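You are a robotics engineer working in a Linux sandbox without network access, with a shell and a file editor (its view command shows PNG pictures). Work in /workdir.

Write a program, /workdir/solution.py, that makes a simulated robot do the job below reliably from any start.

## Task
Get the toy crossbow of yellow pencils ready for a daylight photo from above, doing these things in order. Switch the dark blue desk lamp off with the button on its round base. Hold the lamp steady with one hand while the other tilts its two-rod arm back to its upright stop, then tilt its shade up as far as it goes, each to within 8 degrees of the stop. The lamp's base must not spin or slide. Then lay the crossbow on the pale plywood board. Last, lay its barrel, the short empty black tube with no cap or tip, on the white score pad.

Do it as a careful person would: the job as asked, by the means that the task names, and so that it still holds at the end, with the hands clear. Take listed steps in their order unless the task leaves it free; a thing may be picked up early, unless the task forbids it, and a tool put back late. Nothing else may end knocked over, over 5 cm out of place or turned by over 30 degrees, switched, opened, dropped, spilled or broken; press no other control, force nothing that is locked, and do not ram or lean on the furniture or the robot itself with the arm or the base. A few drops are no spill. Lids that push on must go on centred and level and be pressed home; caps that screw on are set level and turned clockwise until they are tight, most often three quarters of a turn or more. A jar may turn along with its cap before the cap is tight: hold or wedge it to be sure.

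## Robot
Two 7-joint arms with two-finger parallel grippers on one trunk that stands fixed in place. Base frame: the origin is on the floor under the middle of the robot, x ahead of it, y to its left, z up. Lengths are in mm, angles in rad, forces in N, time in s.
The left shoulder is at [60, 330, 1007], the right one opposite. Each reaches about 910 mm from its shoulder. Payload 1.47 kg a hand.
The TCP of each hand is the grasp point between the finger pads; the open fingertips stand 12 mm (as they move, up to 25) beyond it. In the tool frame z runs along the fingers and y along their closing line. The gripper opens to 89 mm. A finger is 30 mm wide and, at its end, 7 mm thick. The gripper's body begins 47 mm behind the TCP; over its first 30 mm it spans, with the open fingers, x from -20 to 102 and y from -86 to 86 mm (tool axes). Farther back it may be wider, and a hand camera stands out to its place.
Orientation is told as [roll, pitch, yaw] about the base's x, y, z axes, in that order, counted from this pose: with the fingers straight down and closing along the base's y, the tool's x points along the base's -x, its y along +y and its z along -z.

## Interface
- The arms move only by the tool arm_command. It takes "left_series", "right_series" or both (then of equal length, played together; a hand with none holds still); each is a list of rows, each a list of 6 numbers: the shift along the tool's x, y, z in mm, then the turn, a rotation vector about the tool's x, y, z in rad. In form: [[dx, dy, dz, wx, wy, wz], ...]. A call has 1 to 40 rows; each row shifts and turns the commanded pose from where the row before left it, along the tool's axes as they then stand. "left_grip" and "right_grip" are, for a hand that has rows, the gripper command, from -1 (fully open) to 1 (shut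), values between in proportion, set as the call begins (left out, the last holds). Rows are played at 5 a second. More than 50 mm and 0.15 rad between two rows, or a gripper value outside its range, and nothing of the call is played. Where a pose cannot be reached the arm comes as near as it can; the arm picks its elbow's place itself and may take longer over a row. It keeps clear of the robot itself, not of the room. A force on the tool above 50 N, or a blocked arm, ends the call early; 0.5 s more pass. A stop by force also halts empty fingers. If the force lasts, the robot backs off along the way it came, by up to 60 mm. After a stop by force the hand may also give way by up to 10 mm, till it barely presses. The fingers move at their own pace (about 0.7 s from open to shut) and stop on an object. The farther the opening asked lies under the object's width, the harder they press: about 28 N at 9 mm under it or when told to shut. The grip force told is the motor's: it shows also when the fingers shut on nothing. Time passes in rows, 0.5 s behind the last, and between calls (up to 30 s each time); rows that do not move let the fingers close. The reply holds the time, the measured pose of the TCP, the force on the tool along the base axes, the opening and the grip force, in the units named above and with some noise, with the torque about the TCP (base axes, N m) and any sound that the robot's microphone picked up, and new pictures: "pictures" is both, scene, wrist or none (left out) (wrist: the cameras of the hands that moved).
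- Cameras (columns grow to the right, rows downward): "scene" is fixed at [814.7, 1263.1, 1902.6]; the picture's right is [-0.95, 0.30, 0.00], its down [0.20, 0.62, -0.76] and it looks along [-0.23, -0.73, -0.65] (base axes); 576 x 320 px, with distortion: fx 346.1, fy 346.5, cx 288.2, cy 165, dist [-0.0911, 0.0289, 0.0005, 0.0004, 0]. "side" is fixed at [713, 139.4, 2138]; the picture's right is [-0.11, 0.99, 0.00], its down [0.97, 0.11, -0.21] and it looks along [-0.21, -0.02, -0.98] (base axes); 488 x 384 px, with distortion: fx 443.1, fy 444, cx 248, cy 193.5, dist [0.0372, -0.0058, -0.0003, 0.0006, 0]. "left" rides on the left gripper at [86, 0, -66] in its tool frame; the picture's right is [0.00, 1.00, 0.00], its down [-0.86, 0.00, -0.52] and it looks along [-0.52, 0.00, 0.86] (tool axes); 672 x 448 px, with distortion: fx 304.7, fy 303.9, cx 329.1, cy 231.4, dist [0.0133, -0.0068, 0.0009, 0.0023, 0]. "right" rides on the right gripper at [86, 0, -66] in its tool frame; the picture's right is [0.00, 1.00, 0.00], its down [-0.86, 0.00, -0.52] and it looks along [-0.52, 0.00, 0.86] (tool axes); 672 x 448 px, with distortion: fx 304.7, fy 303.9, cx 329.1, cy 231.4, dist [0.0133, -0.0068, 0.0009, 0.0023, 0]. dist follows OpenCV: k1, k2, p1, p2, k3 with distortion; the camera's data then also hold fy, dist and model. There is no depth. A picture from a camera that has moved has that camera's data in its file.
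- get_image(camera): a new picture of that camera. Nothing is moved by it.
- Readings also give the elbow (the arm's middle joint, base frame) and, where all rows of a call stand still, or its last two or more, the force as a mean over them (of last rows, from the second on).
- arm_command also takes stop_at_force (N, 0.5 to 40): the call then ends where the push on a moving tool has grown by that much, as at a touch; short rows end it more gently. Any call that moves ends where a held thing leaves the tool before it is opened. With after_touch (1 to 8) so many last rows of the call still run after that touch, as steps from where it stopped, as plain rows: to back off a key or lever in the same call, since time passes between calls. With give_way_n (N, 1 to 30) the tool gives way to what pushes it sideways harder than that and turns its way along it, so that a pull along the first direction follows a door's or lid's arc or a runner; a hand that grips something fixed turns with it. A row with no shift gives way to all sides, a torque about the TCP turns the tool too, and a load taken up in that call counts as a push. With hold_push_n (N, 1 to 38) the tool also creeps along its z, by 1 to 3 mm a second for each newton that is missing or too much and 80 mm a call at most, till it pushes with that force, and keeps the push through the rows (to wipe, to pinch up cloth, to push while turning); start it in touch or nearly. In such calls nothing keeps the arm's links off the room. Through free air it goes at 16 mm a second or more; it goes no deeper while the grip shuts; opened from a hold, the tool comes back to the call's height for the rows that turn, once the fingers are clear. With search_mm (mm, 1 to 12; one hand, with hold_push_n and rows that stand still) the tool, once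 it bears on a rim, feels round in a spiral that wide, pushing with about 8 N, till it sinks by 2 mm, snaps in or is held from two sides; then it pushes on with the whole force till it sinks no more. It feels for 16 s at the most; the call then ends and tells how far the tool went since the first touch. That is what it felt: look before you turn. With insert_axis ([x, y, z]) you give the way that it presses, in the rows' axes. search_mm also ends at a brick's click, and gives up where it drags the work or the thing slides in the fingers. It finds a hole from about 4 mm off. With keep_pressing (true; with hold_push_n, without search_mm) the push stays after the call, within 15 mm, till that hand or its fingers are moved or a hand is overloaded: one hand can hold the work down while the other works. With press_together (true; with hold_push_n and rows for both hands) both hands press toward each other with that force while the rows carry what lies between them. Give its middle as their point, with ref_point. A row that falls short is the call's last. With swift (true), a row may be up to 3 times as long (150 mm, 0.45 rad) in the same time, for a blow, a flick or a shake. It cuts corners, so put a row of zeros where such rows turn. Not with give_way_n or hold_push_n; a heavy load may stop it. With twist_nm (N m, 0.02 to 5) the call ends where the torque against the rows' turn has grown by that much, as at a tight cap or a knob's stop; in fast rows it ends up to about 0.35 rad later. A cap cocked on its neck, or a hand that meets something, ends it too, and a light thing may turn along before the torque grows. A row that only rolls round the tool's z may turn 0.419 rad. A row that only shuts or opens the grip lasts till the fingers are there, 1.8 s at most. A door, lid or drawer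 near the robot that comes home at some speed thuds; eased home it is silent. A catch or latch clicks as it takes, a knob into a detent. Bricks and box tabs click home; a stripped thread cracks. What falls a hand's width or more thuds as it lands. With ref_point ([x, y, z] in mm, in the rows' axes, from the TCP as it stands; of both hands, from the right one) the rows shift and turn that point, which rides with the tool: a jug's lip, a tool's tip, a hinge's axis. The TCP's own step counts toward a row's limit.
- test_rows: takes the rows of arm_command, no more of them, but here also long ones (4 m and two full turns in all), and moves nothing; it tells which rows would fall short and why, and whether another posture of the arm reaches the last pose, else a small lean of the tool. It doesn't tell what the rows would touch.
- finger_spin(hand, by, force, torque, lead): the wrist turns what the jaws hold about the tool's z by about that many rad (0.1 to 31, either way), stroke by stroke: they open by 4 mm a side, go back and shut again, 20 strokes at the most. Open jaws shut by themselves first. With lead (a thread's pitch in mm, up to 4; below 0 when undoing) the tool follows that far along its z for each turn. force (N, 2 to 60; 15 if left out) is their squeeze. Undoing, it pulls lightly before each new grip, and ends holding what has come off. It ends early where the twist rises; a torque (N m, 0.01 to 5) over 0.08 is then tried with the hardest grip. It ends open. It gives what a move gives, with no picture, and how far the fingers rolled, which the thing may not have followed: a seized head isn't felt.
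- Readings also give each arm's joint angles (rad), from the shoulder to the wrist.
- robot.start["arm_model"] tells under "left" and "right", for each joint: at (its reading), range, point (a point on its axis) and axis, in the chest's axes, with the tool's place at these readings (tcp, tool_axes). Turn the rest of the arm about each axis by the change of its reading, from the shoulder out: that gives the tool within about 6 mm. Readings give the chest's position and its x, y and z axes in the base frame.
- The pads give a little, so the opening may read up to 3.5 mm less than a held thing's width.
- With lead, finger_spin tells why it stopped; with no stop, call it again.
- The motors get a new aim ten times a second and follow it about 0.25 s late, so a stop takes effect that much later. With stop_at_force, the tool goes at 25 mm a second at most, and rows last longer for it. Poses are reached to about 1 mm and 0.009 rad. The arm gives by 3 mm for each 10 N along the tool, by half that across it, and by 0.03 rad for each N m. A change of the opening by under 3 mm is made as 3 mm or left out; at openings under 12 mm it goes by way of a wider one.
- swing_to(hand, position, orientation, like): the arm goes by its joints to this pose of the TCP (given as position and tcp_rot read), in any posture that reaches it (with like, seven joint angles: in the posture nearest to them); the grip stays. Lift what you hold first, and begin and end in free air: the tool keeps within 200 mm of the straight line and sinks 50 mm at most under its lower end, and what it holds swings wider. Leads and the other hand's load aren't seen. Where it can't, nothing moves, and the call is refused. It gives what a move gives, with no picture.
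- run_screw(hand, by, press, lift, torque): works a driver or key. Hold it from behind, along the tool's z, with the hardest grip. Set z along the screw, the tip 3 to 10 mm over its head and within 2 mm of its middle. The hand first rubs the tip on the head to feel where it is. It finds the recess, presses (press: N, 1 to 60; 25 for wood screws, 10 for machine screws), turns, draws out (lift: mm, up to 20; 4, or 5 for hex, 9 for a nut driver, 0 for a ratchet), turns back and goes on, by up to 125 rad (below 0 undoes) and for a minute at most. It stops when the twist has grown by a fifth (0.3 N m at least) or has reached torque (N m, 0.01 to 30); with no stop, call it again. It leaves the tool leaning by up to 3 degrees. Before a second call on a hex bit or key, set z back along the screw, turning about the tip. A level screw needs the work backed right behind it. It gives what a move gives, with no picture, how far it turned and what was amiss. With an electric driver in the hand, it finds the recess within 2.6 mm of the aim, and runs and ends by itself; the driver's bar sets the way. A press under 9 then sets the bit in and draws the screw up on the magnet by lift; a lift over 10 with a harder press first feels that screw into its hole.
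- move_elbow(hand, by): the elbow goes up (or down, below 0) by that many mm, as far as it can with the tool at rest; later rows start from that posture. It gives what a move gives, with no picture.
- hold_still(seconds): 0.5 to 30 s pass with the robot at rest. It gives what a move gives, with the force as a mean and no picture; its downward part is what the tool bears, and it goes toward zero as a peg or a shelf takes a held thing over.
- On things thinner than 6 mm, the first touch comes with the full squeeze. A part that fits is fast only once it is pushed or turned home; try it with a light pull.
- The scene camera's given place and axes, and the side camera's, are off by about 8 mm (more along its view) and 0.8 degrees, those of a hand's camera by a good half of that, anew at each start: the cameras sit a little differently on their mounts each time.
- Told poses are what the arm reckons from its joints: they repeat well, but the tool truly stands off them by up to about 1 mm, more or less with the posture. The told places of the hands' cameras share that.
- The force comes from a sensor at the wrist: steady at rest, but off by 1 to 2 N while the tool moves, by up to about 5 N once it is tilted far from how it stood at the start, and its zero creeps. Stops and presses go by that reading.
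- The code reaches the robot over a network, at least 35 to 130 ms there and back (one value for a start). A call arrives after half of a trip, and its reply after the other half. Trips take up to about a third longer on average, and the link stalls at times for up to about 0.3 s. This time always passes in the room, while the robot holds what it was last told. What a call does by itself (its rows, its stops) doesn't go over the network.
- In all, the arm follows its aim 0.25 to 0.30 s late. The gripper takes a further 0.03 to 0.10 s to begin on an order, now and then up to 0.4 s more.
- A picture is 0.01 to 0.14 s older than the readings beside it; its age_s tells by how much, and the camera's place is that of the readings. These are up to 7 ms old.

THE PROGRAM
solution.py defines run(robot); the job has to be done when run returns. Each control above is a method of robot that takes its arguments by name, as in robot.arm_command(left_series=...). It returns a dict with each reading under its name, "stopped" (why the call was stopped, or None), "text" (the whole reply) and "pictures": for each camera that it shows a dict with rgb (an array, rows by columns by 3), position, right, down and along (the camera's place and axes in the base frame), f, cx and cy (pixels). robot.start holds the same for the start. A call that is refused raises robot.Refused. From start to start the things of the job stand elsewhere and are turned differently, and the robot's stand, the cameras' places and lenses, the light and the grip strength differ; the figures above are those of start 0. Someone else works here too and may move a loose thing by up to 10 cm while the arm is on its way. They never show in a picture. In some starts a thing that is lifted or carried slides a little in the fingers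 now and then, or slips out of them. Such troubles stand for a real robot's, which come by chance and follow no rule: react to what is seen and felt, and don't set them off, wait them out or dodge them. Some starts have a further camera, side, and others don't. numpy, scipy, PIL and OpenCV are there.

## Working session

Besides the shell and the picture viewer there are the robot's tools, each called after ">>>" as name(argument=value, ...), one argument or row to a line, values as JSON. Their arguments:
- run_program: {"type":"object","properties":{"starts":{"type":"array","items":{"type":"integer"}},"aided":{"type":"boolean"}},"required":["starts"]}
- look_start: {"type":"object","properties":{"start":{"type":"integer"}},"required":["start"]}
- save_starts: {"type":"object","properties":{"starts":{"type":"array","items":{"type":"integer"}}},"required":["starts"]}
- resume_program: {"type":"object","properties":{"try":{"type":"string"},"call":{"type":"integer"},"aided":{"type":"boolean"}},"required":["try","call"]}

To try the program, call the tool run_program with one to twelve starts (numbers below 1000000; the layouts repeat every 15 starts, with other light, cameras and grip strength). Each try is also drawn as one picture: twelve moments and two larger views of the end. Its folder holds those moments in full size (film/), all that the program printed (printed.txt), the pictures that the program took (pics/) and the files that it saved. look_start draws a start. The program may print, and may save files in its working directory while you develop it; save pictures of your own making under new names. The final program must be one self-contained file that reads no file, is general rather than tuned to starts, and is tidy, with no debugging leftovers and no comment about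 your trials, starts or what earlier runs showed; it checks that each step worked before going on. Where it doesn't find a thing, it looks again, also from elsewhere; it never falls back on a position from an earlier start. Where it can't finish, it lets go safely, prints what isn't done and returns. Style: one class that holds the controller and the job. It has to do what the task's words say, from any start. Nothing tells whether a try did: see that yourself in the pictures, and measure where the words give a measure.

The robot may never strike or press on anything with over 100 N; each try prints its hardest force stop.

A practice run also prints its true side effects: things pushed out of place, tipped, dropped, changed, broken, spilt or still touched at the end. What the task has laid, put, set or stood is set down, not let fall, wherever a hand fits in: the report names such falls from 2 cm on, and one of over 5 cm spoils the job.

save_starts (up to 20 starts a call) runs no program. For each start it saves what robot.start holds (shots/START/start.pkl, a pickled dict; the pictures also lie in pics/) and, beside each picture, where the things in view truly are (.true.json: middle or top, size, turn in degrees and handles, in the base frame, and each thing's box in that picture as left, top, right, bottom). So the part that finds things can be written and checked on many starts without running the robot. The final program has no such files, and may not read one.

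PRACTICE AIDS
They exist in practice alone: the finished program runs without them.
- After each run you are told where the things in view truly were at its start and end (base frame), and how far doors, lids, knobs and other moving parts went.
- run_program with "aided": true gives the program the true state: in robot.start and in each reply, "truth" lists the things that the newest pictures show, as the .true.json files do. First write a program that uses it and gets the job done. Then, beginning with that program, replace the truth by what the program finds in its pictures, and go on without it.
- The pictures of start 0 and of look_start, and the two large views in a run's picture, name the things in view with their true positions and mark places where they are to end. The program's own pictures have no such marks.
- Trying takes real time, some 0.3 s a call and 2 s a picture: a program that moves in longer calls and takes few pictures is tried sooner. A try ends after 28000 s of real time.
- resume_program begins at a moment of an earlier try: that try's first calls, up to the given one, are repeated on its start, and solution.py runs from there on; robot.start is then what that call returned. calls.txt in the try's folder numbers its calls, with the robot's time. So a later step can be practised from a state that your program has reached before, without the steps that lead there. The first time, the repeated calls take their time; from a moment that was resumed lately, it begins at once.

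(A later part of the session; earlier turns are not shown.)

>>> run_program(
  starts=[101,202,303,404,505,606,707,808,909,1010,1111,1212],
)

```text
start 101: the program ran to its end; ended at 344 s after 165 calls; force stops 0; side effects: none; picture: runs/012_start101/film.png
truly, at the start (base frame, mm): lamp button middle [660.0, 160.0, 779.0], slid to -0.0 (shut 0.0, open 3.0); desk lamp middle [650.0, 230.0, 863.0], turned -90.0 degrees; lamp arm middle [644.0, 230.0, 1061.0], turned to 15.3 degrees (shut -25.0, open 35.0); lamp head middle [461.0, 231.0, 1161.0], turned to 0.0 degrees (shut -50.0, open 25.0); pencil crossbow middle [628.0, 547.0, 760.0], turned -90.0 degrees; plywood board middle [380.0, 551.0, 756.0], turned -111.0 degrees; pen barrel middle [348.0, -59.0, 754.0], turned 53.0 degrees; score pad middle [295.0, 165.0, 753.0], turned 123.0 degrees
truly, at the end (base frame, mm): lamp button middle [660.0, 160.0, 779.0], slid to -0.0 (shut 0.0, open 3.0); desk lamp middle [650.0, 230.0, 863.0], turned -90.0 degrees; lamp arm middle [725.0, 230.0, 1080.0], turned to -25.0 degrees (shut -25.0, open 35.0); lamp head middle [727.0, 231.0, 1323.0], turned to -50.0 degrees (shut -50.0, open 25.0); pencil crossbow middle [371.0, 535.0, 772.0], turned -109.0 degrees; plywood board middle [380.0, 551.0, 756.0], turned -111.0 degrees; pen barrel middle [298.0, 165.0, 760.0], turned 123.0 degrees; score pad middle [295.0, 165.0, 753.0], turned 123.0 degrees
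truly, parts that move: lamp button slides from 0 (shut) to 3 (open) mm: -0 at the start, -0 to 1.2 on the way, -0 at the end; lamp arm turns from -25 (shut) to 35 (open) degrees: 15.3 at the start, -25 to 15.8 on the way, -25 at the end; lamp head turns from -50 (shut) to 25 (open) degrees: 0 at the start, -50 to 0.3 on the way, -50 at the end; clothes peg trigger turns from 0 (shut) to 19 (open) degrees: -0 at the start, -0 to -0 on the way, -0 at the end; spring balance hook slides from 0 (shut) to 62 (open) mm: 0 at the start, 0 to 0 on the way, 0 at the end
    swi l t=344 p=[128.5, 639.2, 1180.5] F=[0.0, 0.0, -0.1] w=88.5    dq=0.05
Done: the lamp is off and tilted back, and the crossbow and its barrel are laid out.

start 202: the program ran to its end; ended at 318 s after 163 calls; force stops 0; side effects: none; picture: runs/012_start202/film.png
truly, at the start (base frame, mm): lamp button middle [710.0, 210.0, 779.0], slid to -0.0 (shut 0.0, open 3.0); desk lamp middle [700.0, 280.0, 863.0], turned -90.0 degrees; lamp arm middle [694.0, 280.0, 1061.0], turned to 15.3 degrees (shut -25.0, open 35.0); lamp head middle [511.0, 281.0, 1161.0], turned to 0.0 degrees (shut -50.0, open 25.0); pencil crossbow middle [678.0, 597.0, 760.0], turned -90.0 degrees; plywood board middle [463.0, 614.0, 756.0], turned -64.0 degrees; pen barrel middle [390.0, 39.0, 754.0], turned 124.0 degrees; score pad middle [328.0, 208.0, 753.0], turned -96.0 degrees
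truly, at the end (base frame, mm): lamp button middle [710.0, 210.0, 779.0], slid to -0.0 (shut 0.0, open 3.0); desk lamp middle [700.0, 280.0, 863.0], turned -90.0 degrees; lamp arm middle [775.0, 280.0, 1080.0], turned to -25.0 degrees (shut -25.0, open 35.0); lamp head middle [777.0, 281.0, 1323.0], turned to -50.0 degrees (shut -50.0, open 25.0); pencil crossbow middle [469.0, 600.0, 772.0], turned -62.0 degrees; plywood board middle [463.0, 614.0, 756.0], turned -64.0 degrees; pen barrel middle [328.0, 206.0, 760.0], turned 83.0 degrees; score pad middle [328.0, 208.0, 753.0], turned -96.0 degrees
truly, parts that move: lamp button slides from 0 (shut) to 3 (open) mm: -0 at the start, -0 to 0.8 on the way, -0 at the end; lamp arm turns from -25 (shut) to 35 (open) degrees: 15.3 at the start, -25 to 15.8 on the way, -25 at the end; lamp head turns from -50 (shut) to 25 (open) degrees: 0 at the start, -50 to 0.3 on the way, -50 at the end; clothes peg trigger turns from 0 (shut) to 19 (open) degrees: -0 at the start, -0 to -0 on the way, -0 at the end; spring balance hook slides from 0 (shut) to 62 (open) mm: 0 at the start, 0 to 0 on the way, 0 at the end
    swi l t=318 p=[128.4, 638.9, 1180.5] F=[-0.5, 0.2, -0.3] w=88.7    dq=0.07
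Done: the lamp is off and tilted back, and the crossbow and its barrel are laid out.

start 303: the program ran to its end; ended at 508 s after 253 calls; force stops 1, the hardest at 50 N; side effects: none; picture: runs/012_start303/film.png
truly, at the start (base frame, mm): lamp button middle [660.0, 260.0, 779.0], slid to -0.0 (shut 0.0, open 3.0); desk lamp middle [650.0, 330.0, 863.0], turned -90.0 degrees; lamp arm middle [644.0, 330.0, 1061.0], turned to 15.3 degrees (shut -25.0, open 35.0); lamp head middle [461.0, 331.0, 1161.0], turned to 0.0 degrees (shut -50.0, open 25.0); pencil crossbow middle [628.0, 647.0, 760.0], turned -90.0 degrees; plywood board middle [401.0, 695.0, 756.0], turned 102.0 degrees; pen barrel middle [486.0, 113.0, 754.0], turned -150.0 degrees; score pad middle [394.0, 465.0, 753.0], turned -117.0 degrees
truly, at the end (base frame, mm): lamp button middle [660.0, 260.0, 779.0], slid to -0.0 (shut 0.0, open 3.0); desk lamp middle [650.0, 330.0, 863.0], turned -90.0 degrees; lamp arm middle [725.0, 330.0, 1080.0], turned to -25.0 degrees (shut -25.0, open 35.0); lamp head middle [727.0, 331.0, 1323.0], turned to -50.0 degrees (shut -50.0, open 25.0); pencil crossbow middle [403.0, 682.0, 772.0], turned -77.0 degrees; plywood board middle [401.0, 695.0, 756.0], turned 102.0 degrees; pen barrel middle [392.0, 465.0, 760.0], turned -117.0 degrees; score pad middle [394.0, 465.0, 753.0], turned -117.0 degrees
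truly, parts that move: lamp button slides from 0 (shut) to 3 (open) mm: -0 at the start, -0 to 0.7 on the way, -0 at the end; lamp arm turns from -25 (shut) to 35 (open) degrees: 15.3 at the start, -25 to 16.1 on the way, -25 at the end; lamp head turns from -50 (shut) to 25 (open) degrees: 0 at the start, -50 to 0.8 on the way, -50 at the end; clothes peg trigger turns from 0 (shut) to 19 (open) degrees: -0 at the start, -0 to -0 on the way, -0 at the end; spring balance hook slides from 0 (shut) to 62 (open) mm: 0 at the start, 0 to 0 on the way, 0 at the end; kitchen scale tare button slides from 0 (shut) to 2 (open) mm: -0 at the start, -0 to -0 on the way, -0 at the end
    swi l t=508 p=[129.2, 637.9, 1180.5] F=[0.2, 0.3, -0.5] w=88.3    dq=0.04
Done: the lamp is off and tilted back, and the crossbow and its barrel are laid out.

start 404: the program ran to its end; ended at 354 s after 167 calls; force stops 0; side effects: none; picture: runs/012_start404/film.png
truly, at the start (base frame, mm): lamp button middle [660.0, 160.0, 779.0], slid to -0.0 (shut 0.0, open 3.0); desk lamp middle [650.0, 230.0, 863.0], turned -90.0 degrees; lamp arm middle [644.0, 230.0, 1061.0], turned to 15.3 degrees (shut -25.0, open 35.0); lamp head middle [461.0, 231.0, 1161.0], turned to 0.0 degrees (shut -50.0, open 25.0); pencil crossbow middle [628.0, 547.0, 760.0], turned -90.0 degrees; plywood board middle [390.0, 531.0, 756.0], turned 114.0 degrees; pen barrel middle [429.0, -160.0, 754.0], turned 102.0 degrees; score pad middle [386.0, 235.0, 753.0], turned 179.0 degrees
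truly, at the end (base frame, mm): lamp button middle [660.0, 160.0, 779.0], slid to -0.0 (shut 0.0, open 3.0); desk lamp middle [650.0, 230.0, 863.0], turned -90.0 degrees; lamp arm middle [725.0, 230.0, 1080.0], turned to -25.0 degrees (shut -25.0, open 35.0); lamp head middle [727.0, 231.0, 1323.0], turned to -50.0 degrees (shut -50.0, open 25.0); pencil crossbow middle [395.0, 515.0, 772.0], turned -65.0 degrees; plywood board middle [390.0, 531.0, 756.0], turned 114.0 degrees; pen barrel middle [384.0, 234.0, 760.0], turned 178.0 degrees; score pad middle [386.0, 235.0, 753.0], turned 179.0 degrees
truly, parts that move: lamp button slides from 0 (shut) to 3 (open) mm: -0 at the start, -0 to 2.5 on the way, -0 at the end; lamp arm turns from -25 (shut) to 35 (open) degrees: 15.3 at the start, -25 to 15.8 on the way, -25 at the end; lamp head turns from -50 (shut) to 25 (open) degrees: 0 at the start, -50 to 0.4 on the way, -50 at the end; clothes peg trigger turns from 0 (shut) to 19 (open) degrees: -0 at the start, -0 to -0 on the way, -0 at the end; spring balance hook slides from 0 (shut) to 62 (open) mm: 0 at the start, 0 to 0 on the way, 0 at the end
    swi l t=354 p=[129.2, 638.5, 1180.7] F=[-0.1, 0.4, -0.4] w=88.9    dq=0.04
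Done: the lamp is off and tilted back, and the crossbow and its barrel are laid out.

start 505: the program ran to its end; ended at 345 s after 166 calls; force stops 0; side effects: none; picture: runs/012_start505/film.png
truly, at the start (base frame, mm): lamp button middle [710.0, 110.0, 779.0], slid to -0.0 (shut 0.0, open 3.0); desk lamp middle [700.0, 180.0, 863.0], turned -90.0 degrees; lamp arm middle [694.0, 180.0, 1061.0], turned to 15.3 degrees (shut -25.0, open 35.0); lamp head middle [511.0, 181.0, 1161.0], turned to 0.0 degrees (shut -50.0, open 25.0); pencil crossbow middle [678.0, 497.0, 760.0], turned -90.0 degrees; plywood board middle [383.0, 516.0, 756.0], turned -124.0 degrees; pen barrel middle [279.0, -241.0, 754.0], turned -95.0 degrees; score pad middle [349.0, 180.0, 753.0], turned 60.0 degrees
truly, at the end (base frame, mm): lamp button middle [710.0, 110.0, 779.0], slid to -0.0 (shut 0.0, open 3.0); desk lamp middle [700.0, 180.0, 863.0], turned -90.0 degrees; lamp arm middle [775.0, 180.0, 1080.0], turned to -25.0 degrees (shut -25.0, open 35.0); lamp head middle [777.0, 181.0, 1323.0], turned to -50.0 degrees (shut -50.0, open 25.0); pencil crossbow middle [373.0, 506.0, 772.0], turned -122.0 degrees; plywood board middle [383.0, 516.0, 756.0], turned -124.0 degrees; pen barrel middle [349.0, 181.0, 760.0], turned -120.0 degrees; score pad middle [349.0, 180.0, 753.0], turned 60.0 degrees
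truly, parts that move: lamp button slides from 0 (shut) to 3 (open) mm: -0 at the start, -0 to 2.4 on the way, -0 at the end; lamp arm turns from -25 (shut) to 35 (open) degrees: 15.3 at the start, -25 to 15.8 on the way, -25 at the end; lamp head turns from -50 (shut) to 25 (open) degrees: 0 at the start, -50 to 0.4 on the way, -50 at the end; clothes peg trigger turns from 0 (shut) to 19 (open) degrees: -0 at the start, -0 to -0 on the way, -0 at the end; spring balance hook slides from 0 (shut) to 62 (open) mm: 0 at the start, 0 to 0 on the way, 0 at the end
    swi l t=345 p=[129.3, 638.5, 1179.8] F=[0.4, -0.3, 0.0] w=88.8    dq=0.05
Done: the lamp is off and tilted back, and the crossbow and its barrel are laid out.

start 606: the program ran to its end; ended at 338 s after 168 calls; force stops 0; side effects: none; picture: runs/012_start606/film.png
truly, at the start (base frame, mm): lamp button middle [660.0, 60.0, 779.0], slid to -0.0 (shut 0.0, open 3.0); desk lamp middle [650.0, 130.0, 863.0], turned -90.0 degrees; lamp arm middle [644.0, 130.0, 1061.0], turned to 15.3 degrees (shut -25.0, open 35.0); lamp head middle [461.0, 131.0, 1161.0], turned to 0.0 degrees (shut -50.0, open 25.0); pencil crossbow middle [628.0, 447.0, 760.0], turned -90.0 degrees; plywood board middle [342.0, 439.0, 756.0], turned -92.0 degrees; pen barrel middle [425.0, -304.0, 754.0], turned -150.0 degrees; score pad middle [333.0, 67.0, 753.0], turned 141.0 degrees
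truly, at the end (base frame, mm): lamp button middle [660.0, 60.0, 779.0], slid to -0.0 (shut 0.0, open 3.0); desk lamp middle [650.0, 130.0, 863.0], turned -90.0 degrees; lamp arm middle [725.0, 130.0, 1080.0], turned to -25.0 degrees (shut -25.0, open 35.0); lamp head middle [727.0, 131.0, 1323.0], turned to -50.0 degrees (shut -50.0, open 25.0); pencil crossbow middle [338.0, 421.0, 772.0], turned -91.0 degrees; plywood board middle [342.0, 439.0, 756.0], turned -92.0 degrees; pen barrel middle [334.0, 67.0, 760.0], turned 141.0 degrees; score pad middle [333.0, 67.0, 753.0], turned 141.0 degrees
truly, parts that move: lamp button slides from 0 (shut) to 3 (open) mm: -0 at the start, -0 to 2.2 on the way, -0 at the end; lamp arm turns from -25 (shut) to 35 (open) degrees: 15.3 at the start, -25 to 15.8 on the way, -25 at the end; lamp head turns from -50 (shut) to 25 (open) degrees: 0 at the start, -50 to 0.5 on the way, -50 at the end; clothes peg trigger turns from 0 (shut) to 19 (open) degrees: -0 at the start, -0 to -0 on the way, -0 at the end; spring balance hook slides from 0 (shut) to 62 (open) mm: 0 at the start, 0 to 0 on the way, 0 at the end
    swi l t=338 p=[129.2, 638.2, 1179.9] F=[0.1, 0.1, 0.3] w=88.8    dq=0.05
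Done: the lamp is off and tilted back, and the crossbow and its barrel are laid out.

start 707: the program ran to its end; ended at 345 s after 168 calls; force stops 0; side effects: none; picture: runs/012_start707/film.png
truly, at the start (base frame, mm): lamp button middle [675.0, 208.0, 779.0], slid to -0.0 (shut 0.0, open 3.0); desk lamp middle [664.0, 278.0, 863.0], turned -89.0 degrees; lamp arm middle [657.0, 278.0, 1061.0], turned to 15.2 degrees (shut -25.0, open 35.0); lamp head middle [475.0, 276.0, 1161.0], turned to 0.0 degrees (shut -50.0, open 25.0); pencil crossbow middle [678.0, 547.0, 760.0], turned -90.0 degrees; plywood board middle [370.0, 405.0, 756.0], turned 150.0 degrees; pen barrel middle [544.0, 51.0, 754.0], turned -88.0 degrees; score pad middle [325.0, -16.0, 753.0], turned 64.0 degrees
truly, at the end (base frame, mm): lamp button middle [675.0, 208.0, 779.0], slid to -0.0 (shut 0.0, open 3.0); desk lamp middle [664.0, 278.0, 863.0], turned -89.0 degrees; lamp arm middle [738.0, 279.0, 1080.0], turned to -25.0 degrees (shut -25.0, open 35.0); lamp head middle [741.0, 280.0, 1323.0], turned to -50.0 degrees (shut -50.0, open 25.0); pencil crossbow middle [384.0, 395.0, 772.0], turned -29.0 degrees; plywood board middle [370.0, 405.0, 756.0], turned 150.0 degrees; pen barrel middle [325.0, -14.0, 760.0], turned -117.0 degrees; score pad middle [325.0, -16.0, 753.0], turned 64.0 degrees
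truly, parts that move: lamp button slides from 0 (shut) to 3 (open) mm: -0 at the start, -0 to 2.1 on the way, -0 at the end; lamp arm turns from -25 (shut) to 35 (open) degrees: 15.2 at the start, -25 to 15.8 on the way, -25 at the end; lamp head turns from -50 (shut) to 25 (open) degrees: 0 at the start, -50 to 0.7 on the way, -50 at the end; clothes peg trigger turns from 0 (shut) to 19 (open) degrees: -0 at the start, -0 to -0 on the way, -0 at the end; spring balance hook slides from 0 (shut) to 62 (open) mm: 0 at the start, 0 to 0 on the way, 0 at the end
    swi r t=345 p=[128.8, -638.5, 1180.5] F=[0.3, -0.3, 0.0] w=88.8    dq=0.03
Done: the lamp is off and tilted back, and the crossbow and its barrel are laid out.

start 808: the program ran to its end; ended at 330 s after 165 calls; force stops 0; side effects: none; picture: runs/012_start808/film.png
truly, at the start (base frame, mm): lamp button middle [660.0, 60.0, 779.0], slid to -0.0 (shut 0.0, open 3.0); desk lamp middle [650.0, 130.0, 863.0], turned -90.0 degrees; lamp arm middle [644.0, 130.0, 1061.0], turned to 15.3 degrees (shut -25.0, open 35.0); lamp head middle [461.0, 131.0, 1161.0], turned to 0.0 degrees (shut -50.0, open 25.0); pencil crossbow middle [628.0, 447.0, 760.0], turned -90.0 degrees; plywood board middle [336.0, 393.0, 756.0], turned -58.0 degrees; pen barrel middle [286.0, -72.0, 754.0], turned -59.0 degrees; score pad middle [397.0, 132.0, 753.0], turned 29.0 degrees
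truly, at the end (base frame, mm): lamp button middle [660.0, 60.0, 779.0], slid to -0.0 (shut 0.0, open 3.0); desk lamp middle [650.0, 130.0, 863.0], turned -90.0 degrees; lamp arm middle [725.0, 130.0, 1080.0], turned to -25.0 degrees (shut -25.0, open 35.0); lamp head middle [727.0, 131.0, 1323.0], turned to -50.0 degrees (shut -50.0, open 25.0); pencil crossbow middle [343.0, 378.0, 772.0], turned -57.0 degrees; plywood board middle [336.0, 393.0, 756.0], turned -58.0 degrees; pen barrel middle [401.0, 135.0, 760.0], turned 29.0 degrees; score pad middle [397.0, 132.0, 753.0], turned 29.0 degrees
truly, parts that move: lamp button slides from 0 (shut) to 3 (open) mm: -0 at the start, -0 to 0.9 on the way, -0 at the end; lamp arm turns from -25 (shut) to 35 (open) degrees: 15.3 at the start, -25 to 15.8 on the way, -25 at the end; lamp head turns from -50 (shut) to 25 (open) degrees: 0 at the start, -50 to 0.4 on the way, -50 at the end; clothes peg trigger turns from 0 (shut) to 19 (open) degrees: -0 at the start, -0 to -0 on the way, -0 at the end; spring balance hook slides from 0 (shut) to 62 (open) mm: 0 at the start, 0 to 0 on the way, 0 at the end
    swi l t=330 p=[129.4, 638.4, 1180.9] F=[-0.6, 0.4, 0.3] w=88.7    dq=0.05
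Done: the lamp is off and tilted back, and the crossbow and its barrel are laid out.

start 909: the program ran to its end; ended at 336 s after 166 calls; force stops 0; side effects: none; picture: runs/012_start909/film.png
truly, at the start (base frame, mm): lamp button middle [660.0, 260.0, 779.0], slid to -0.0 (shut 0.0, open 3.0); desk lamp middle [650.0, 330.0, 863.0], turned -90.0 degrees; lamp arm middle [644.0, 330.0, 1061.0], turned to 15.3 degrees (shut -25.0, open 35.0); lamp head middle [461.0, 331.0, 1161.0], turned to 0.0 degrees (shut -50.0, open 25.0); pencil crossbow middle [628.0, 647.0, 760.0], turned -90.0 degrees; plywood board middle [383.0, 641.0, 756.0], turned -13.0 degrees; pen barrel middle [370.0, -118.0, 754.0], turned 171.0 degrees; score pad middle [327.0, 390.0, 753.0], turned 14.0 degrees
truly, at the end (base frame, mm): lamp button middle [660.0, 260.0, 779.0], slid to -0.0 (shut 0.0, open 3.0); desk lamp middle [650.0, 330.0, 863.0], turned -90.0 degrees; lamp arm middle [725.0, 330.0, 1080.0], turned to -25.0 degrees (shut -25.0, open 35.0); lamp head middle [727.0, 331.0, 1323.0], turned to -50.0 degrees (shut -50.0, open 25.0); pencil crossbow middle [400.0, 635.0, 772.0], turned -12.0 degrees; plywood board middle [383.0, 641.0, 756.0], turned -14.0 degrees; pen barrel middle [330.0, 389.0, 760.0], turned -165.0 degrees; score pad middle [327.0, 390.0, 753.0], turned 14.0 degrees
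truly, parts that move: lamp button slides from 0 (shut) to 3 (open) mm: -0 at the start, -0 to 2 on the way, -0 at the end; lamp arm turns from -25 (shut) to 35 (open) degrees: 15.3 at the start, -25 to 15.8 on the way, -25 at the end; lamp head turns from -50 (shut) to 25 (open) degrees: 0 at the start, -50 to 0.4 on the way, -50 at the end; clothes peg trigger turns from 0 (shut) to 19 (open) degrees: -0 at the start, -0 to -0 on the way, -0 at the end; spring balance hook slides from 0 (shut) to 62 (open) mm: 0 at the start, 0 to 0 on the way, 0 at the end; kitchen scale tare button slides from 0 (shut) to 2 (open) mm: -0 at the start, -0 to -0 on the way, -0 at the end
    swi l t=336 p=[128.4, 638.6, 1180.6] F=[-0.1, 0.0, 0.1] w=88.9    dq=0.05
Done: the lamp is off and tilted back, and the crossbow and its barrel are laid out.

start 1010: the program ran to its end; ended at 335 s after 167 calls; force stops 0; side effects: none; picture: runs/012_start1010/film.png
truly, at the start (base frame, mm): lamp button middle [710.0, 110.0, 779.0], slid to -0.0 (shut 0.0, open 3.0); desk lamp middle [700.0, 180.0, 863.0], turned -90.0 degrees; lamp arm middle [694.0, 180.0, 1061.0], turned to 15.3 degrees (shut -25.0, open 35.0); lamp head middle [511.0, 181.0, 1161.0], turned to 0.0 degrees (shut -50.0, open 25.0); pencil crossbow middle [678.0, 497.0, 760.0], turned -90.0 degrees; plywood board middle [372.0, 602.0, 756.0], turned 22.0 degrees; pen barrel middle [517.0, -146.0, 754.0], turned 87.0 degrees; score pad middle [428.0, 247.0, 753.0], turned -127.0 degrees
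truly, at the end (base frame, mm): lamp button middle [710.0, 110.0, 779.0], slid to -0.0 (shut 0.0, open 3.0); desk lamp middle [700.0, 180.0, 863.0], turned -90.0 degrees; lamp arm middle [775.0, 180.0, 1080.0], turned to -25.0 degrees (shut -25.0, open 35.0); lamp head middle [777.0, 181.0, 1323.0], turned to -50.0 degrees (shut -50.0, open 25.0); pencil crossbow middle [353.0, 597.0, 772.0], turned -156.0 degrees; plywood board middle [372.0, 602.0, 756.0], turned 22.0 degrees; pen barrel middle [426.0, 245.0, 760.0], turned 53.0 degrees; score pad middle [428.0, 247.0, 753.0], turned -127.0 degrees; clothes peg trigger middle [296.0, 570.0, 782.0], turned to -0.0 degrees (shut 0.0, open 19.0)
truly, parts that move: lamp button slides from 0 (shut) to 3 (open) mm: -0 at the start, -0 to 0.8 on the way, -0 at the end; lamp arm turns from -25 (shut) to 35 (open) degrees: 15.3 at the start, -25 to 15.8 on the way, -25 at the end; lamp head turns from -50 (shut) to 25 (open) degrees: 0 at the start, -50 to 0.3 on the way, -50 at the end; clothes peg trigger turns from 0 (shut) to 19 (open) degrees: -0 at the start, -0 to -0 on the way, -0 at the end; spring balance hook slides from 0 (shut) to 62 (open) mm: 0 at the start, 0 to 0 on the way, 0 at the end
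    swi l t=335 p=[129.1, 638.2, 1180.2] F=[-0.5, -0.2, -0.1] w=88.7    dq=0.05
Done: the lamp is off and tilted back, and the crossbow and its barrel are laid out.

start 1111: the program ran to its end; ended at 324 s after 162 calls; force stops 0; side effects: none; picture: runs/012_start1111/film.png
truly, at the start (base frame, mm): lamp button middle [660.0, 260.0, 779.0], slid to -0.0 (shut 0.0, open 3.0); desk lamp middle [650.0, 330.0, 863.0], turned -90.0 degrees; lamp arm middle [644.0, 330.0, 1061.0], turned to 15.3 degrees (shut -25.0, open 35.0); lamp head middle [461.0, 331.0, 1161.0], turned to 0.0 degrees (shut -50.0, open 25.0); pencil crossbow middle [628.0, 647.0, 760.0], turned -90.0 degrees; plywood board middle [391.0, 586.0, 756.0], turned -22.0 degrees; pen barrel middle [342.0, 38.0, 754.0], turned -59.0 degrees; score pad middle [300.0, 395.0, 753.0], turned 132.0 degrees
truly, at the end (base frame, mm): lamp button middle [660.0, 260.0, 779.0], slid to -0.0 (shut 0.0, open 3.0); desk lamp middle [650.0, 330.0, 863.0], turned -90.0 degrees; lamp arm middle [725.0, 330.0, 1080.0], turned to -25.0 degrees (shut -25.0, open 35.0); lamp head middle [727.0, 331.0, 1323.0], turned to -50.0 degrees (shut -50.0, open 25.0); pencil crossbow middle [405.0, 578.0, 772.0], turned -21.0 degrees; plywood board middle [391.0, 586.0, 756.0], turned -22.0 degrees; pen barrel middle [299.0, 395.0, 760.0], turned -49.0 degrees; score pad middle [300.0, 395.0, 753.0], turned 132.0 degrees
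truly, parts that move: lamp button slides from 0 (shut) to 3 (open) mm: -0 at the start, -0 to 0.3 on the way, -0 at the end; lamp arm turns from -25 (shut) to 35 (open) degrees: 15.3 at the start, -25 to 15.8 on the way, -25 at the end; lamp head turns from -50 (shut) to 25 (open) degrees: 0 at the start, -50 to 0.4 on the way, -50 at the end; clothes peg trigger turns from 0 (shut) to 19 (open) degrees: -0 at the start, -0 to -0 on the way, -0 at the end; spring balance hook slides from 0 (shut) to 62 (open) mm: 0 at the start, 0 to 0 on the way, 0 at the end; kitchen scale tare button slides from 0 (shut) to 2 (open) mm: -0 at the start, -0 to -0 on the way, -0 at the end
    swi l t=324 p=[128.7, 638.9, 1180.2] F=[-0.4, 0.2, -0.1] w=88.7    dq=0.03
Done: the lamp is off and tilted back, and the crossbow and its barrel are laid out.

start 1212: the program ran to its end; ended at 323 s after 160 calls; force stops 0; side effects: none; picture: runs/012_start1212/film.png
truly, at the start (base frame, mm): lamp button middle [660.0, 160.0, 779.0], slid to -0.0 (shut 0.0, open 3.0); desk lamp middle [650.0, 230.0, 863.0], turned -90.0 degrees; lamp arm middle [644.0, 230.0, 1061.0], turned to 15.3 degrees (shut -25.0, open 35.0); lamp head middle [461.0, 231.0, 1161.0], turned to 0.0 degrees (shut -50.0, open 25.0); pencil crossbow middle [628.0, 547.0, 760.0], turned -90.0 degrees; plywood board middle [286.0, 557.0, 756.0], turned 64.0 degrees; pen barrel middle [307.0, 3.0, 754.0], turned 145.0 degrees; score pad middle [342.0, 271.0, 753.0], turned 76.0 degrees
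truly, at the end (base frame, mm): lamp button middle [660.0, 160.0, 779.0], slid to -0.0 (shut 0.0, open 3.0); desk lamp middle [650.0, 230.0, 863.0], turned -90.0 degrees; lamp arm middle [725.0, 230.0, 1080.0], turned to -25.0 degrees (shut -25.0, open 35.0); lamp head middle [727.0, 231.0, 1323.0], turned to -50.0 degrees (shut -50.0, open 25.0); pencil crossbow middle [277.0, 543.0, 772.0], turned -115.0 degrees; plywood board middle [286.0, 557.0, 756.0], turned 64.0 degrees; pen barrel middle [341.0, 270.0, 760.0], turned 76.0 degrees; score pad middle [342.0, 271.0, 753.0], turned 76.0 degrees; clothes peg trigger middle [252.0, 485.0, 783.0], turned to -0.0 degrees (shut 0.0, open 19.0)
truly, parts that move: lamp button slides from 0 (shut) to 3 (open) mm: -0 at the start, -0 to 2.3 on the way, -0 at the end; lamp arm turns from -25 (shut) to 35 (open) degrees: 15.3 at the start, -25 to 15.8 on the way, -25 at the end; lamp head turns from -50 (shut) to 25 (open) degrees: 0 at the start, -50 to 0.3 on the way, -50 at the end; clothes peg trigger turns from 0 (shut) to 19 (open) degrees: -0 at the start, -0 to -0 on the way, -0 at the end; spring balance hook slides from 0 (shut) to 62 (open) mm: 0 at the start, 0 to 0 on the way, 0 at the end
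    swi l t=323 p=[128.8, 638.2, 1180.2] F=[0.4, -0.5, 0.0] w=88.4    dq=0.07
Done: the lamp is off and tilted back, and the crossbow and its barrel are laid out.
```

```bash
cd /workdir; grep -v "^    swi\|choose\|route\|^    arm\|glimpses" runs/012_start303/log.txt | cut -c1-130; grep -n "stopped" runs/012_start303/log.txt | grep -v "FORCE'" | cut -c1-400
```

```text
[0] find_lamp [0, 1, 2, 3] 647.1 327.4 yaw 179.3 lean 33.7 bend 57.5 match 0.42
[40] calib desk 750.0 [-3.65 -2.66  2.72 -0.16  0.25 -0.24] [ 1.14  3.46 -8.27 -0.04  0.11  0.31]
[40] find_lamp [1, 2, 4, 6, 7, 9, 5, 8] 650.7 329.8 yaw 180.0 lean 33.4 bend 62.0 match 0.78
[69] lamp_in_place -> True
[75] press_button right -> True
[80] dimming -> 0.6301508499309421
[85] switch_off -> 
[97] lamp_in_place -> True
[112] hold_lamp right -> False
[115] release_lamp -> 
[134] find_lamp [14, 15] 650.0 329.9 yaw 180.3 lean 33.6 bend 62.8 match 0.78
[146] lamp_in_place -> True
[160] hold_lamp right -> True
[201] tilt_arm left -> True
[240] tilt_shade left -> 
[247] release_lamp -> 
[267] find_lamp [17, 18] 650.4 330.8 yaw 179.4 lean -6.6 bend 17.5 match 0.74
[277] lamp_in_place -> True
[292] hold_lamp left -> True
[294] tilt_shade right -> 
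[297] release_lamp -> 
[317] find_lamp [20, 21] 650.3 330.8 yaw 179.6 lean -6.5 bend 17.2 match 0.74
[332] lamp_in_place -> True
[346] hold_lamp right -> True
[371] tilt_shade left -> 
[378] release_lamp -> 
[399] find_lamp [23, 24] 650.4 331.1 yaw 179.4 lean -6.6 bend 10.4 match 0.74
[399] tilt_lamp -> 
[409] sight locate v25 crossbow (628.7,663.5,750) yaw 88.7 match 0.84 seen 1.00
[415] sight locate v26 board (401.4,695.0,750) yaw 101.8 match 1.00 seen 1.00
[415] plan_move ('left', {'flip': 0, 'lean': 0, 'roll': 0}, 'cost -0.46')
[421] sight pick_up v27 crossbow (629.0,661.6,750) yaw 88.7 match 0.88 seen 0.69
[430] pick_up -> True
[434] carry -> True
[434] sight carry_to_plate v28 board (401.4,695.7,750) yaw 102.4 match 0.67 seen 0.53
[434] carry_to_plate -> True
[441] put_down -> 
[445] sight locate v29 crossbow (400.7,697.0,762) yaw 102.1 match 0.81 seen 1.00
[448] sight locate v30 board (401.2,695.5,750) yaw 101.8 match 1.00 seen 0.67
[448] lay -> True
[453] sight locate v31 barrel (484.9,111.3,750) yaw 30.6 match 0.79 seen 1.00
[457] sight locate v32 score pad (394.3,464.4,750) yaw 62.8 match 1.00 seen 1.00
[457] plan_move ('left', {'flip': 0, 'lean': 0, 'roll': 0}, 'cost -0.33')
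[464] sight pick_up v33 barrel (485.2,111.7,750) yaw 30.6 match 0.72 seen 1.00
[473] pick_up -> True
[478] carry -> True
[479] sight carry_to_plate v34 score pad (393.9,464.0,750) yaw 63.7 match 0.98 seen 0.69
[479] carry_to_plate -> True
[486] put_down -> 
[491] sight locate v35 barrel (393.3,464.3,756) yaw 63.7 match 0.94 seen 1.00
[494] sight locate v36 score pad (394.8,464.5,750) yaw 62.0 match 0.99 seen 0.96
[494] lay -> True
[497] sight locate v37 crossbow (400.9,697.5,762) yaw 102.3 match 0.81 seen 1.00
[500] sight locate v38 board (401.3,696.4,750) yaw 102.1 match 1.00 seen 0.67
[500] lay -> False
[503] sight locate v39 barrel (393.8,464.8,756) yaw 63.7 match 0.95 seen 1.00
[505] sight locate v40 score pad (395.3,465.0,750) yaw 62.0 match 0.99 seen 0.96
[505] lay -> False
Done: the lamp is off and tilted back, and the crossbow and its barrel are laid out.
[505] put_down -> 
[505] release_lamp -> 
66:    arm r t=112 p=[536.4, 327.2, 801.1] F=[-1.1, -0.3, 0.6] w=0.0  {'hold_push_n': 26.0} ['stopped in row 10 (right hand): the arm was blocked (hand on something outside)'] 
93:    arm r t=150 p=[535.4, 327.4, 801.3] F=[-1.2, -0.1, 0.8] w=0.0  {'stop_at_force': 2.5} ['stopped in row 5 (right hand): the force on the tool passed its limit at 50 N (the readings are from after the stop)'] 
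```

View /workdir/runs/012_start303/film.png

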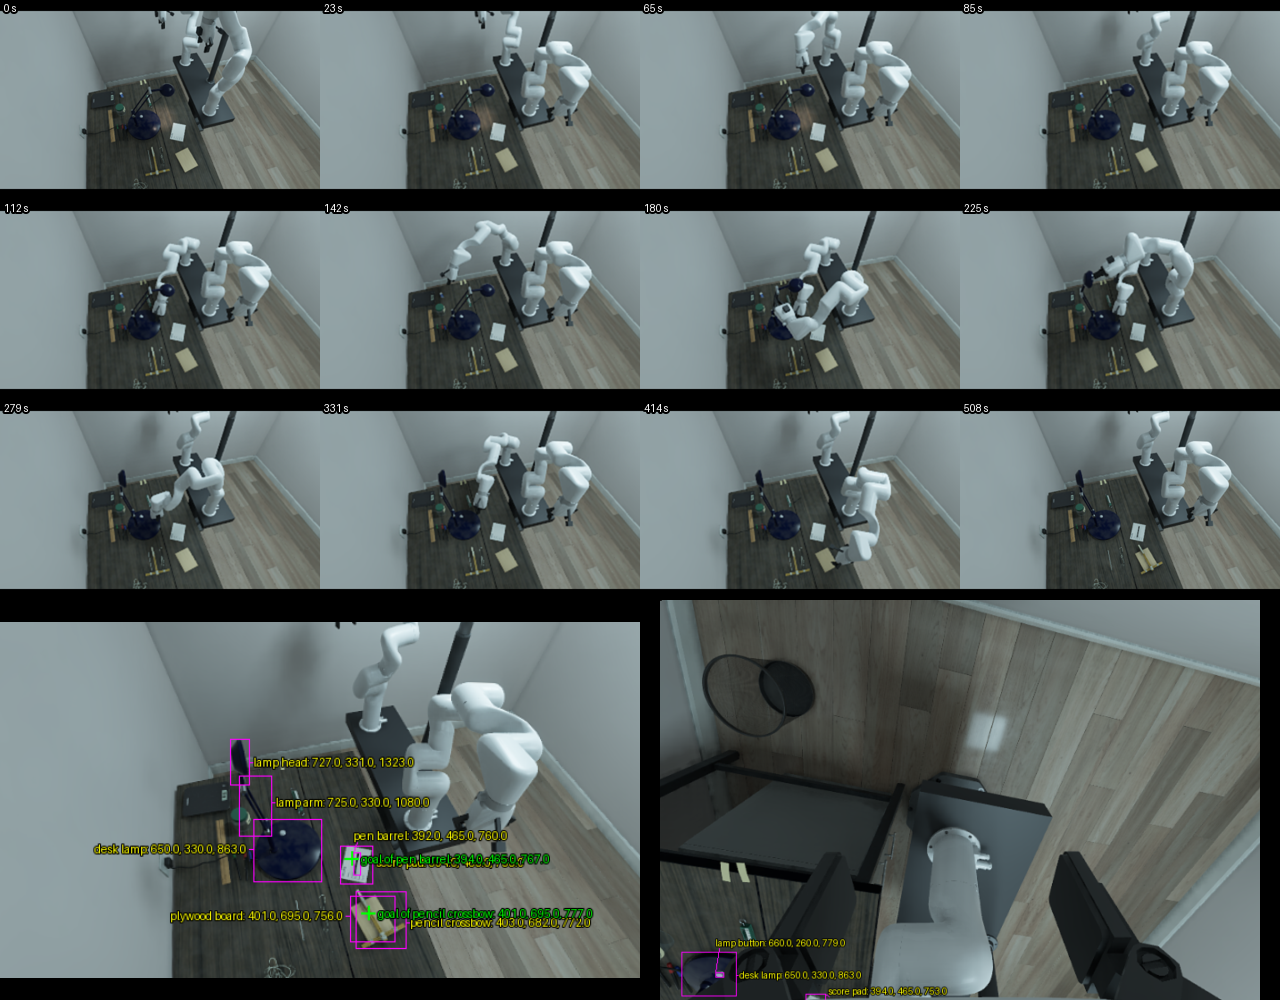

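```bash
cd /workdir && sed -n '56,68p;88,145p' runs/012_start303/log.txt | grep -v "^    swi" | cut -c1-230
```

```text
    arm r t=96 p=[521.7, 306.1, 876.1] F=[-0.6, 0.4, -0.7] w=0.0    
    arm r t=97 p=[521.5, 306.0, 875.9] F=[-0.4, 0.2, -0.8] w=0.0    
[97] lamp_in_place -> True
    arm r t=99 p=[537.6, 328.4, 809.8] F=[-0.6, 0.6, -0.4] w=0.0    
    arm r t=101 p=[537.4, 328.0, 801.3] F=[-0.4, 0.4, -0.1] w=0.0  {'stop_at_force': 2.5} ['stopped in row 5 (right hand): FORCE'] 
    arm r t=103 p=[537.6, 328.4, 801.2] F=[-4.6, -4.7, 10.7] w=0.0  {'hold_push_n': 10.4}  
    arm r t=106 p=[537.2, 328.1, 801.1] F=[-5.7, -6.4, 19.0] w=0.0  {'hold_push_n': 18.2}  
    arm r t=109 p=[536.9, 327.9, 801.1] F=[-4.9, -5.3, 25.7] w=0.0  {'hold_push_n': 26.0}  
    arm r t=112 p=[536.4, 327.2, 801.1] F=[-1.1, -0.3, 0.6] w=0.0  {'hold_push_n': 26.0} ['stopped in row 10 (right hand): the arm was blocked (hand on something outside)'] 
[112] hold_lamp right -> False
    arm r t=113 p=[543.3, 336.5, 827.1] F=[-0.4, 0.2, -0.7] w=0.0    
    arm r t=145 p=[518.9, 306.3, 873.5] F=[-0.5, 0.4, -0.5] w=0.0    
    arm r t=146 p=[519.0, 306.3, 874.0] F=[-0.5, 0.5, -0.7] w=0.0    
[146] lamp_in_place -> True
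    arm r t=148 p=[535.3, 328.2, 807.4] F=[-0.5, 0.1, -0.7] w=0.0    
    arm r t=150 p=[535.4, 327.4, 801.3] F=[-1.2, -0.1, 0.8] w=0.0  {'stop_at_force': 2.5} ['stopped in row 5 (right hand): the force on the tool passed its limit at 50 N (the readings are from after the stop)'] 
    arm r t=152 p=[535.2, 327.7, 801.2] F=[-3.3, -5.3, 9.0] w=0.0  {'hold_push_n': 9.600000000000001}  
    arm r t=155 p=[535.3, 327.2, 801.1] F=[-3.9, -4.5, 15.9] w=0.0  {'hold_push_n': 16.799999999999997}  
    arm r t=158 p=[535.2, 326.9, 801.1] F=[-4.0, -6.1, 24.2] w=0.0  {'hold_push_n': 24.0}  
    arm r t=160 p=[535.0, 326.5, 801.1] F=[-0.5, 0.5, 23.2] w=0.0  {'hold_push_n': 24.0}  
[160] hold_lamp right -> True
[160]   choose plan_arm left ('#50 cost -1.94', array([-0.68,  0.49, -0.  ,  1.73,  1.49,  1.99,  0.39])) 0.7s
    arm l t=163 p=[128.4, 638.4, 1180.5] F=[0.4, 0.2, 0.3] w=39.6 hold=[ 0.  -0.1 -0.1] [-0.4  0.4 23. ]   
    arm l t=166 p=[584.1, 426.9, 1099.9] F=[0.0, -1.1, -0.4] w=39.6 hold=[ 0.  -0.1 -0.1] [-0.4  0.5 23. ]   
    arm l t=170 p=[604.9, 360.8, 1112.4] F=[0.3, -0.6, -0.2] w=39.6 hold=[ 0.  -0.1 -0.1] [ 0.1  0.9 22.6] {'stop_at_force': 6}  
    arm l t=172 p=[603.9, 360.7, 1112.2] F=[-2.3, -1.6, -0.5] w=9.7 hold=[ 0.  -0.1 -0.1] [-0.3  0.5 22.9]   
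    arm l t=173 p=[607.5, 360.8, 1114.7] F=[-6.6, -2.5, -2.7] w=9.7 hold=[ 0.  -0.1 -0.1] [-0.2  0.5 22.7] {'stop_at_force': 20}  
    arm l t=175 p=[624.4, 360.7, 1124.3] F=[-5.8, -1.3, -2.0] w=9.7 hold=[ 0.1 -0.1 -0.1] [-0.1  0.7 22.8] {'stop_at_force': 20}  
    arm l t=178 p=[641.6, 360.8, 1132.6] F=[-5.9, -1.8, -2.0] w=9.7 hold=[ 0.  -0.1 -0.1] [ 0.1  0.6 22.8] {'stop_at_force': 20}  
    arm l t=180 p=[660.7, 360.7, 1138.8] F=[-4.8, -3.2, -2.0] w=9.7 hold=[ 0.1 -0.1 -0.1] [ 0.   0.9 22.6] {'stop_at_force': 20}  
    arm l t=182 p=[678.7, 360.9, 1142.8] F=[-3.3, -1.9, -2.6] w=9.9 hold=[ 0.1 -0.1 -0.1] [-0.1  0.7 22.8] {'stop_at_force': 20}  
    arm l t=184 p=[697.7, 360.7, 1145.2] F=[-3.7, -2.1, -1.4] w=9.9 hold=[ 0.1 -0.1 -0.1] [ 0.1  0.9 22.8] {'stop_at_force': 20}  
    arm l t=187 p=[717.3, 360.7, 1145.4] F=[-4.4, -2.1, -1.6] w=9.9 hold=[ 0.1 -0.1 -0.1] [-0.2  0.6 22.7] {'stop_at_force': 20}  
    arm l t=188 p=[719.0, 360.6, 1145.5] F=[-4.1, -1.8, -1.3] w=9.7 hold=[ 0.1 -0.1 -0.1] [ 0.   0.6 23. ] {'stop_at_force': 20}  
    arm l t=189 p=[721.5, 360.5, 1145.4] F=[-4.5, -1.5, -1.1] w=9.7 hold=[ 0.1 -0.1 -0.1] [ 0.1  0.6 22.8] {'stop_at_force': 20}  
    arm l t=191 p=[723.5, 360.7, 1145.2] F=[-4.3, -1.7, -0.5] w=9.7 hold=[ 0.1 -0.1 -0.1] [ 0.   0.7 22.7] {'stop_at_force': 20}  
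    arm l t=192 p=[726.3, 360.5, 1144.8] F=[-2.2, -1.2, -0.6] w=9.7 hold=[ 0.1 -0.1 -0.1] [ 0.2  0.8 23. ] {'stop_at_force': 20}  
    arm l t=193 p=[728.3, 360.6, 1144.7] F=[-4.0, -1.7, -0.1] w=9.7 hold=[ 0.1 -0.1 -0.1] [ 0.1  0.6 22.6] {'stop_at_force': 20}  
    arm l t=194 p=[729.6, 360.6, 1144.7] F=[-6.1, -1.7, -0.2] w=9.9 hold=[ 0.1 -0.1 -0.1] [ 0.   0.6 22.6] {'stop_at_force': 20}  
    arm l t=196 p=[729.7, 360.7, 1144.7] F=[-14.8, -1.5, -1.0] w=9.9 hold=[ 0.1 -0.1 -0.1] [ 0.5  1.1 22.6] {'stop_at_force': 20}  
    arm l t=197 p=[728.7, 360.5, 1144.8] F=[6.1, -0.9, 0.4] w=9.7 hold=[ 0.2 -0.2 -0.1] [-0.1  0.3 23. ]   
    arm l t=199 p=[728.2, 360.2, 1145.2] F=[0.4, -1.1, -0.6] w=40.0 hold=[ 0.2 -0.2 -0.1] [-0.2  0.6 22.9]   
    arm l t=201 p=[703.0, 426.4, 1145.9] F=[0.2, -0.7, -0.4] w=40.0 hold=[ 0.2 -0.2 -0.1] [-0.3  0.3 23. ]   
[201] tilt_arm left -> True
[201]   choose plan_shade left ('#18 cost 0.42', array([-0.11, -0.33,  0.39,  2.54,  0.72, -0.77,  2.56])) 0.5s
    arm l t=204 p=[703.3, 426.7, 1146.1] F=[0.4, -0.7, -0.1] w=0.0 hold=[ 0.2 -0.2 -0.1] [-0.2  0.4 23.1]   
[204]   route left 2 0.0s
    arm l t=210 p=[556.7, 325.6, 1228.4] F=[0.3, 0.1, 0.3] w=0.0 hold=[ 0.2 -0.1 -0.1] [-1.  -1.9 24.4]   
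    arm l t=212 p=[577.3, 326.5, 1259.4] F=[0.1, -0.3, 0.6] w=0.0 hold=[ 0.2 -0.1 -0.1] [-0.7 -1.8 24.4] {'stop_at_force': 6}  
    arm l t=214 p=[582.5, 326.2, 1266.5] F=[0.3, -0.1, 0.3] w=0.0 hold=[ 0.2 -0.1 -0.1] [-0.9 -2.  24.4] {'stop_at_force': 2.5} ['stopped in row 5 (left hand): FORCE'] 
    arm l t=215 p=[582.2, 327.1, 1267.3] F=[-0.9, 0.9, -5.8] w=0.0 hold=[ 0.2 -0.1 -0.1] [-1.  -2.3 24.5] {'stop_at_force': 20}  
    arm l t=217 p=[589.2, 327.2, 1283.3] F=[-1.4, -0.7, -4.6] w=0.0 hold=[ 0.2 -0.1 -0.1] [-1.  -2.4 24.4] {'stop_at_force': 20}  
    arm l t=219 p=[596.7, 327.7, 1296.4] F=[-2.5, -0.7, -5.1] w=0.0 hold=[ 0.2 -0.1 -0.1] [-0.9 -2.1 24.3] {'stop_at_force': 20}  
    arm l t=221 p=[606.3, 327.7, 1309.9] F=[-2.9, -1.5, -3.9] w=0.0 hold=[ 0.2 -0.1 -0.1] [-1.  -2.  24.4] {'stop_at_force': 20}  
    arm l t=223 p=[616.8, 328.4, 1321.7] F=[-3.5, -0.9, -4.5] w=0.0 hold=[ 0.2 -0.1 -0.1] [-0.9 -2.  24.2] {'stop_at_force': 20}  
    arm l t=225 p=[628.4, 328.8, 1332.4] F=[-3.7, -1.0, -3.7] w=0.0 hold=[ 0.2 -0.1 -0.1] [-0.8 -1.9 24.2] {'stop_at_force': 20}  
    arm l t=227 p=[640.7, 329.3, 1342.4] F=[-4.3, -0.6, -3.3] w=0.0 hold=[ 0.2 -0.1 -0.1] [-0.5 -2.  24.2] {'stop_at_force': 20}  
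    arm l t=229 p=[654.1, 329.7, 1350.8] F=[-4.2, -0.9, -3.7] w=0.0 hold=[ 0.2 -0.1 -0.1] [-0.7 -1.9 24.2] {'stop_at_force': 20}  
    arm l t=230 p=[661.7, 330.4, 1356.1] F=[-3.7, -1.3, -1.5] w=0.0 hold=[ 0.2 -0.1 -0.1] [-0.6 -1.9 24.3] {'stop_at_force': 20} ['left hand out of reach, approached as far as the arm can: row 3 (row 3: the arm is stretched; short
    arm l t=231 p=[661.7, 330.5, 1356.2] F=[-3.3, -1.4, -1.0] w=0.0 hold=[ 0.2 -0.1 -0.1] [-0.5 -1.7 24.3] {'stop_at_force': 20} ['left hand out of reach, approached as far as the arm can: row 1 (row 1: the arm is stretched; short
    arm l t=232 p=[661.9, 330.4, 1356.2] F=[-3.8, -0.4, -1.5] w=0.0 hold=[ 0.2 -0.1 -0.1] [-0.7 -1.9 24.1] {'stop_at_force': 20} ['left hand out of reach, approached as far as the arm can: row 1 (row 1: the arm is stretched; short
    arm l t=233 p=[662.0, 330.4, 1356.2] F=[-3.3, -0.4, -1.2] w=0.0 hold=[ 0.2 -0.1 -0.1] [-0.7 -2.  24.3] {'stop_at_force': 20}  
    arm l t=235 p=[662.1, 330.4, 1356.2] F=[-2.8, -0.5, -1.0] w=0.0 hold=[ 0.2 -0.1 -0.1] [-0.7 -2.1 24.3] {'stop_at_force': 20}  
    arm l t=236 p=[662.2, 330.4, 1356.3] F=[-2.4, -0.5, -0.6] w=0.0 hold=[ 0.2 -0.1 -0.1] [-0.6 -1.8 24.3] {'stop_at_force': 20}  
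```

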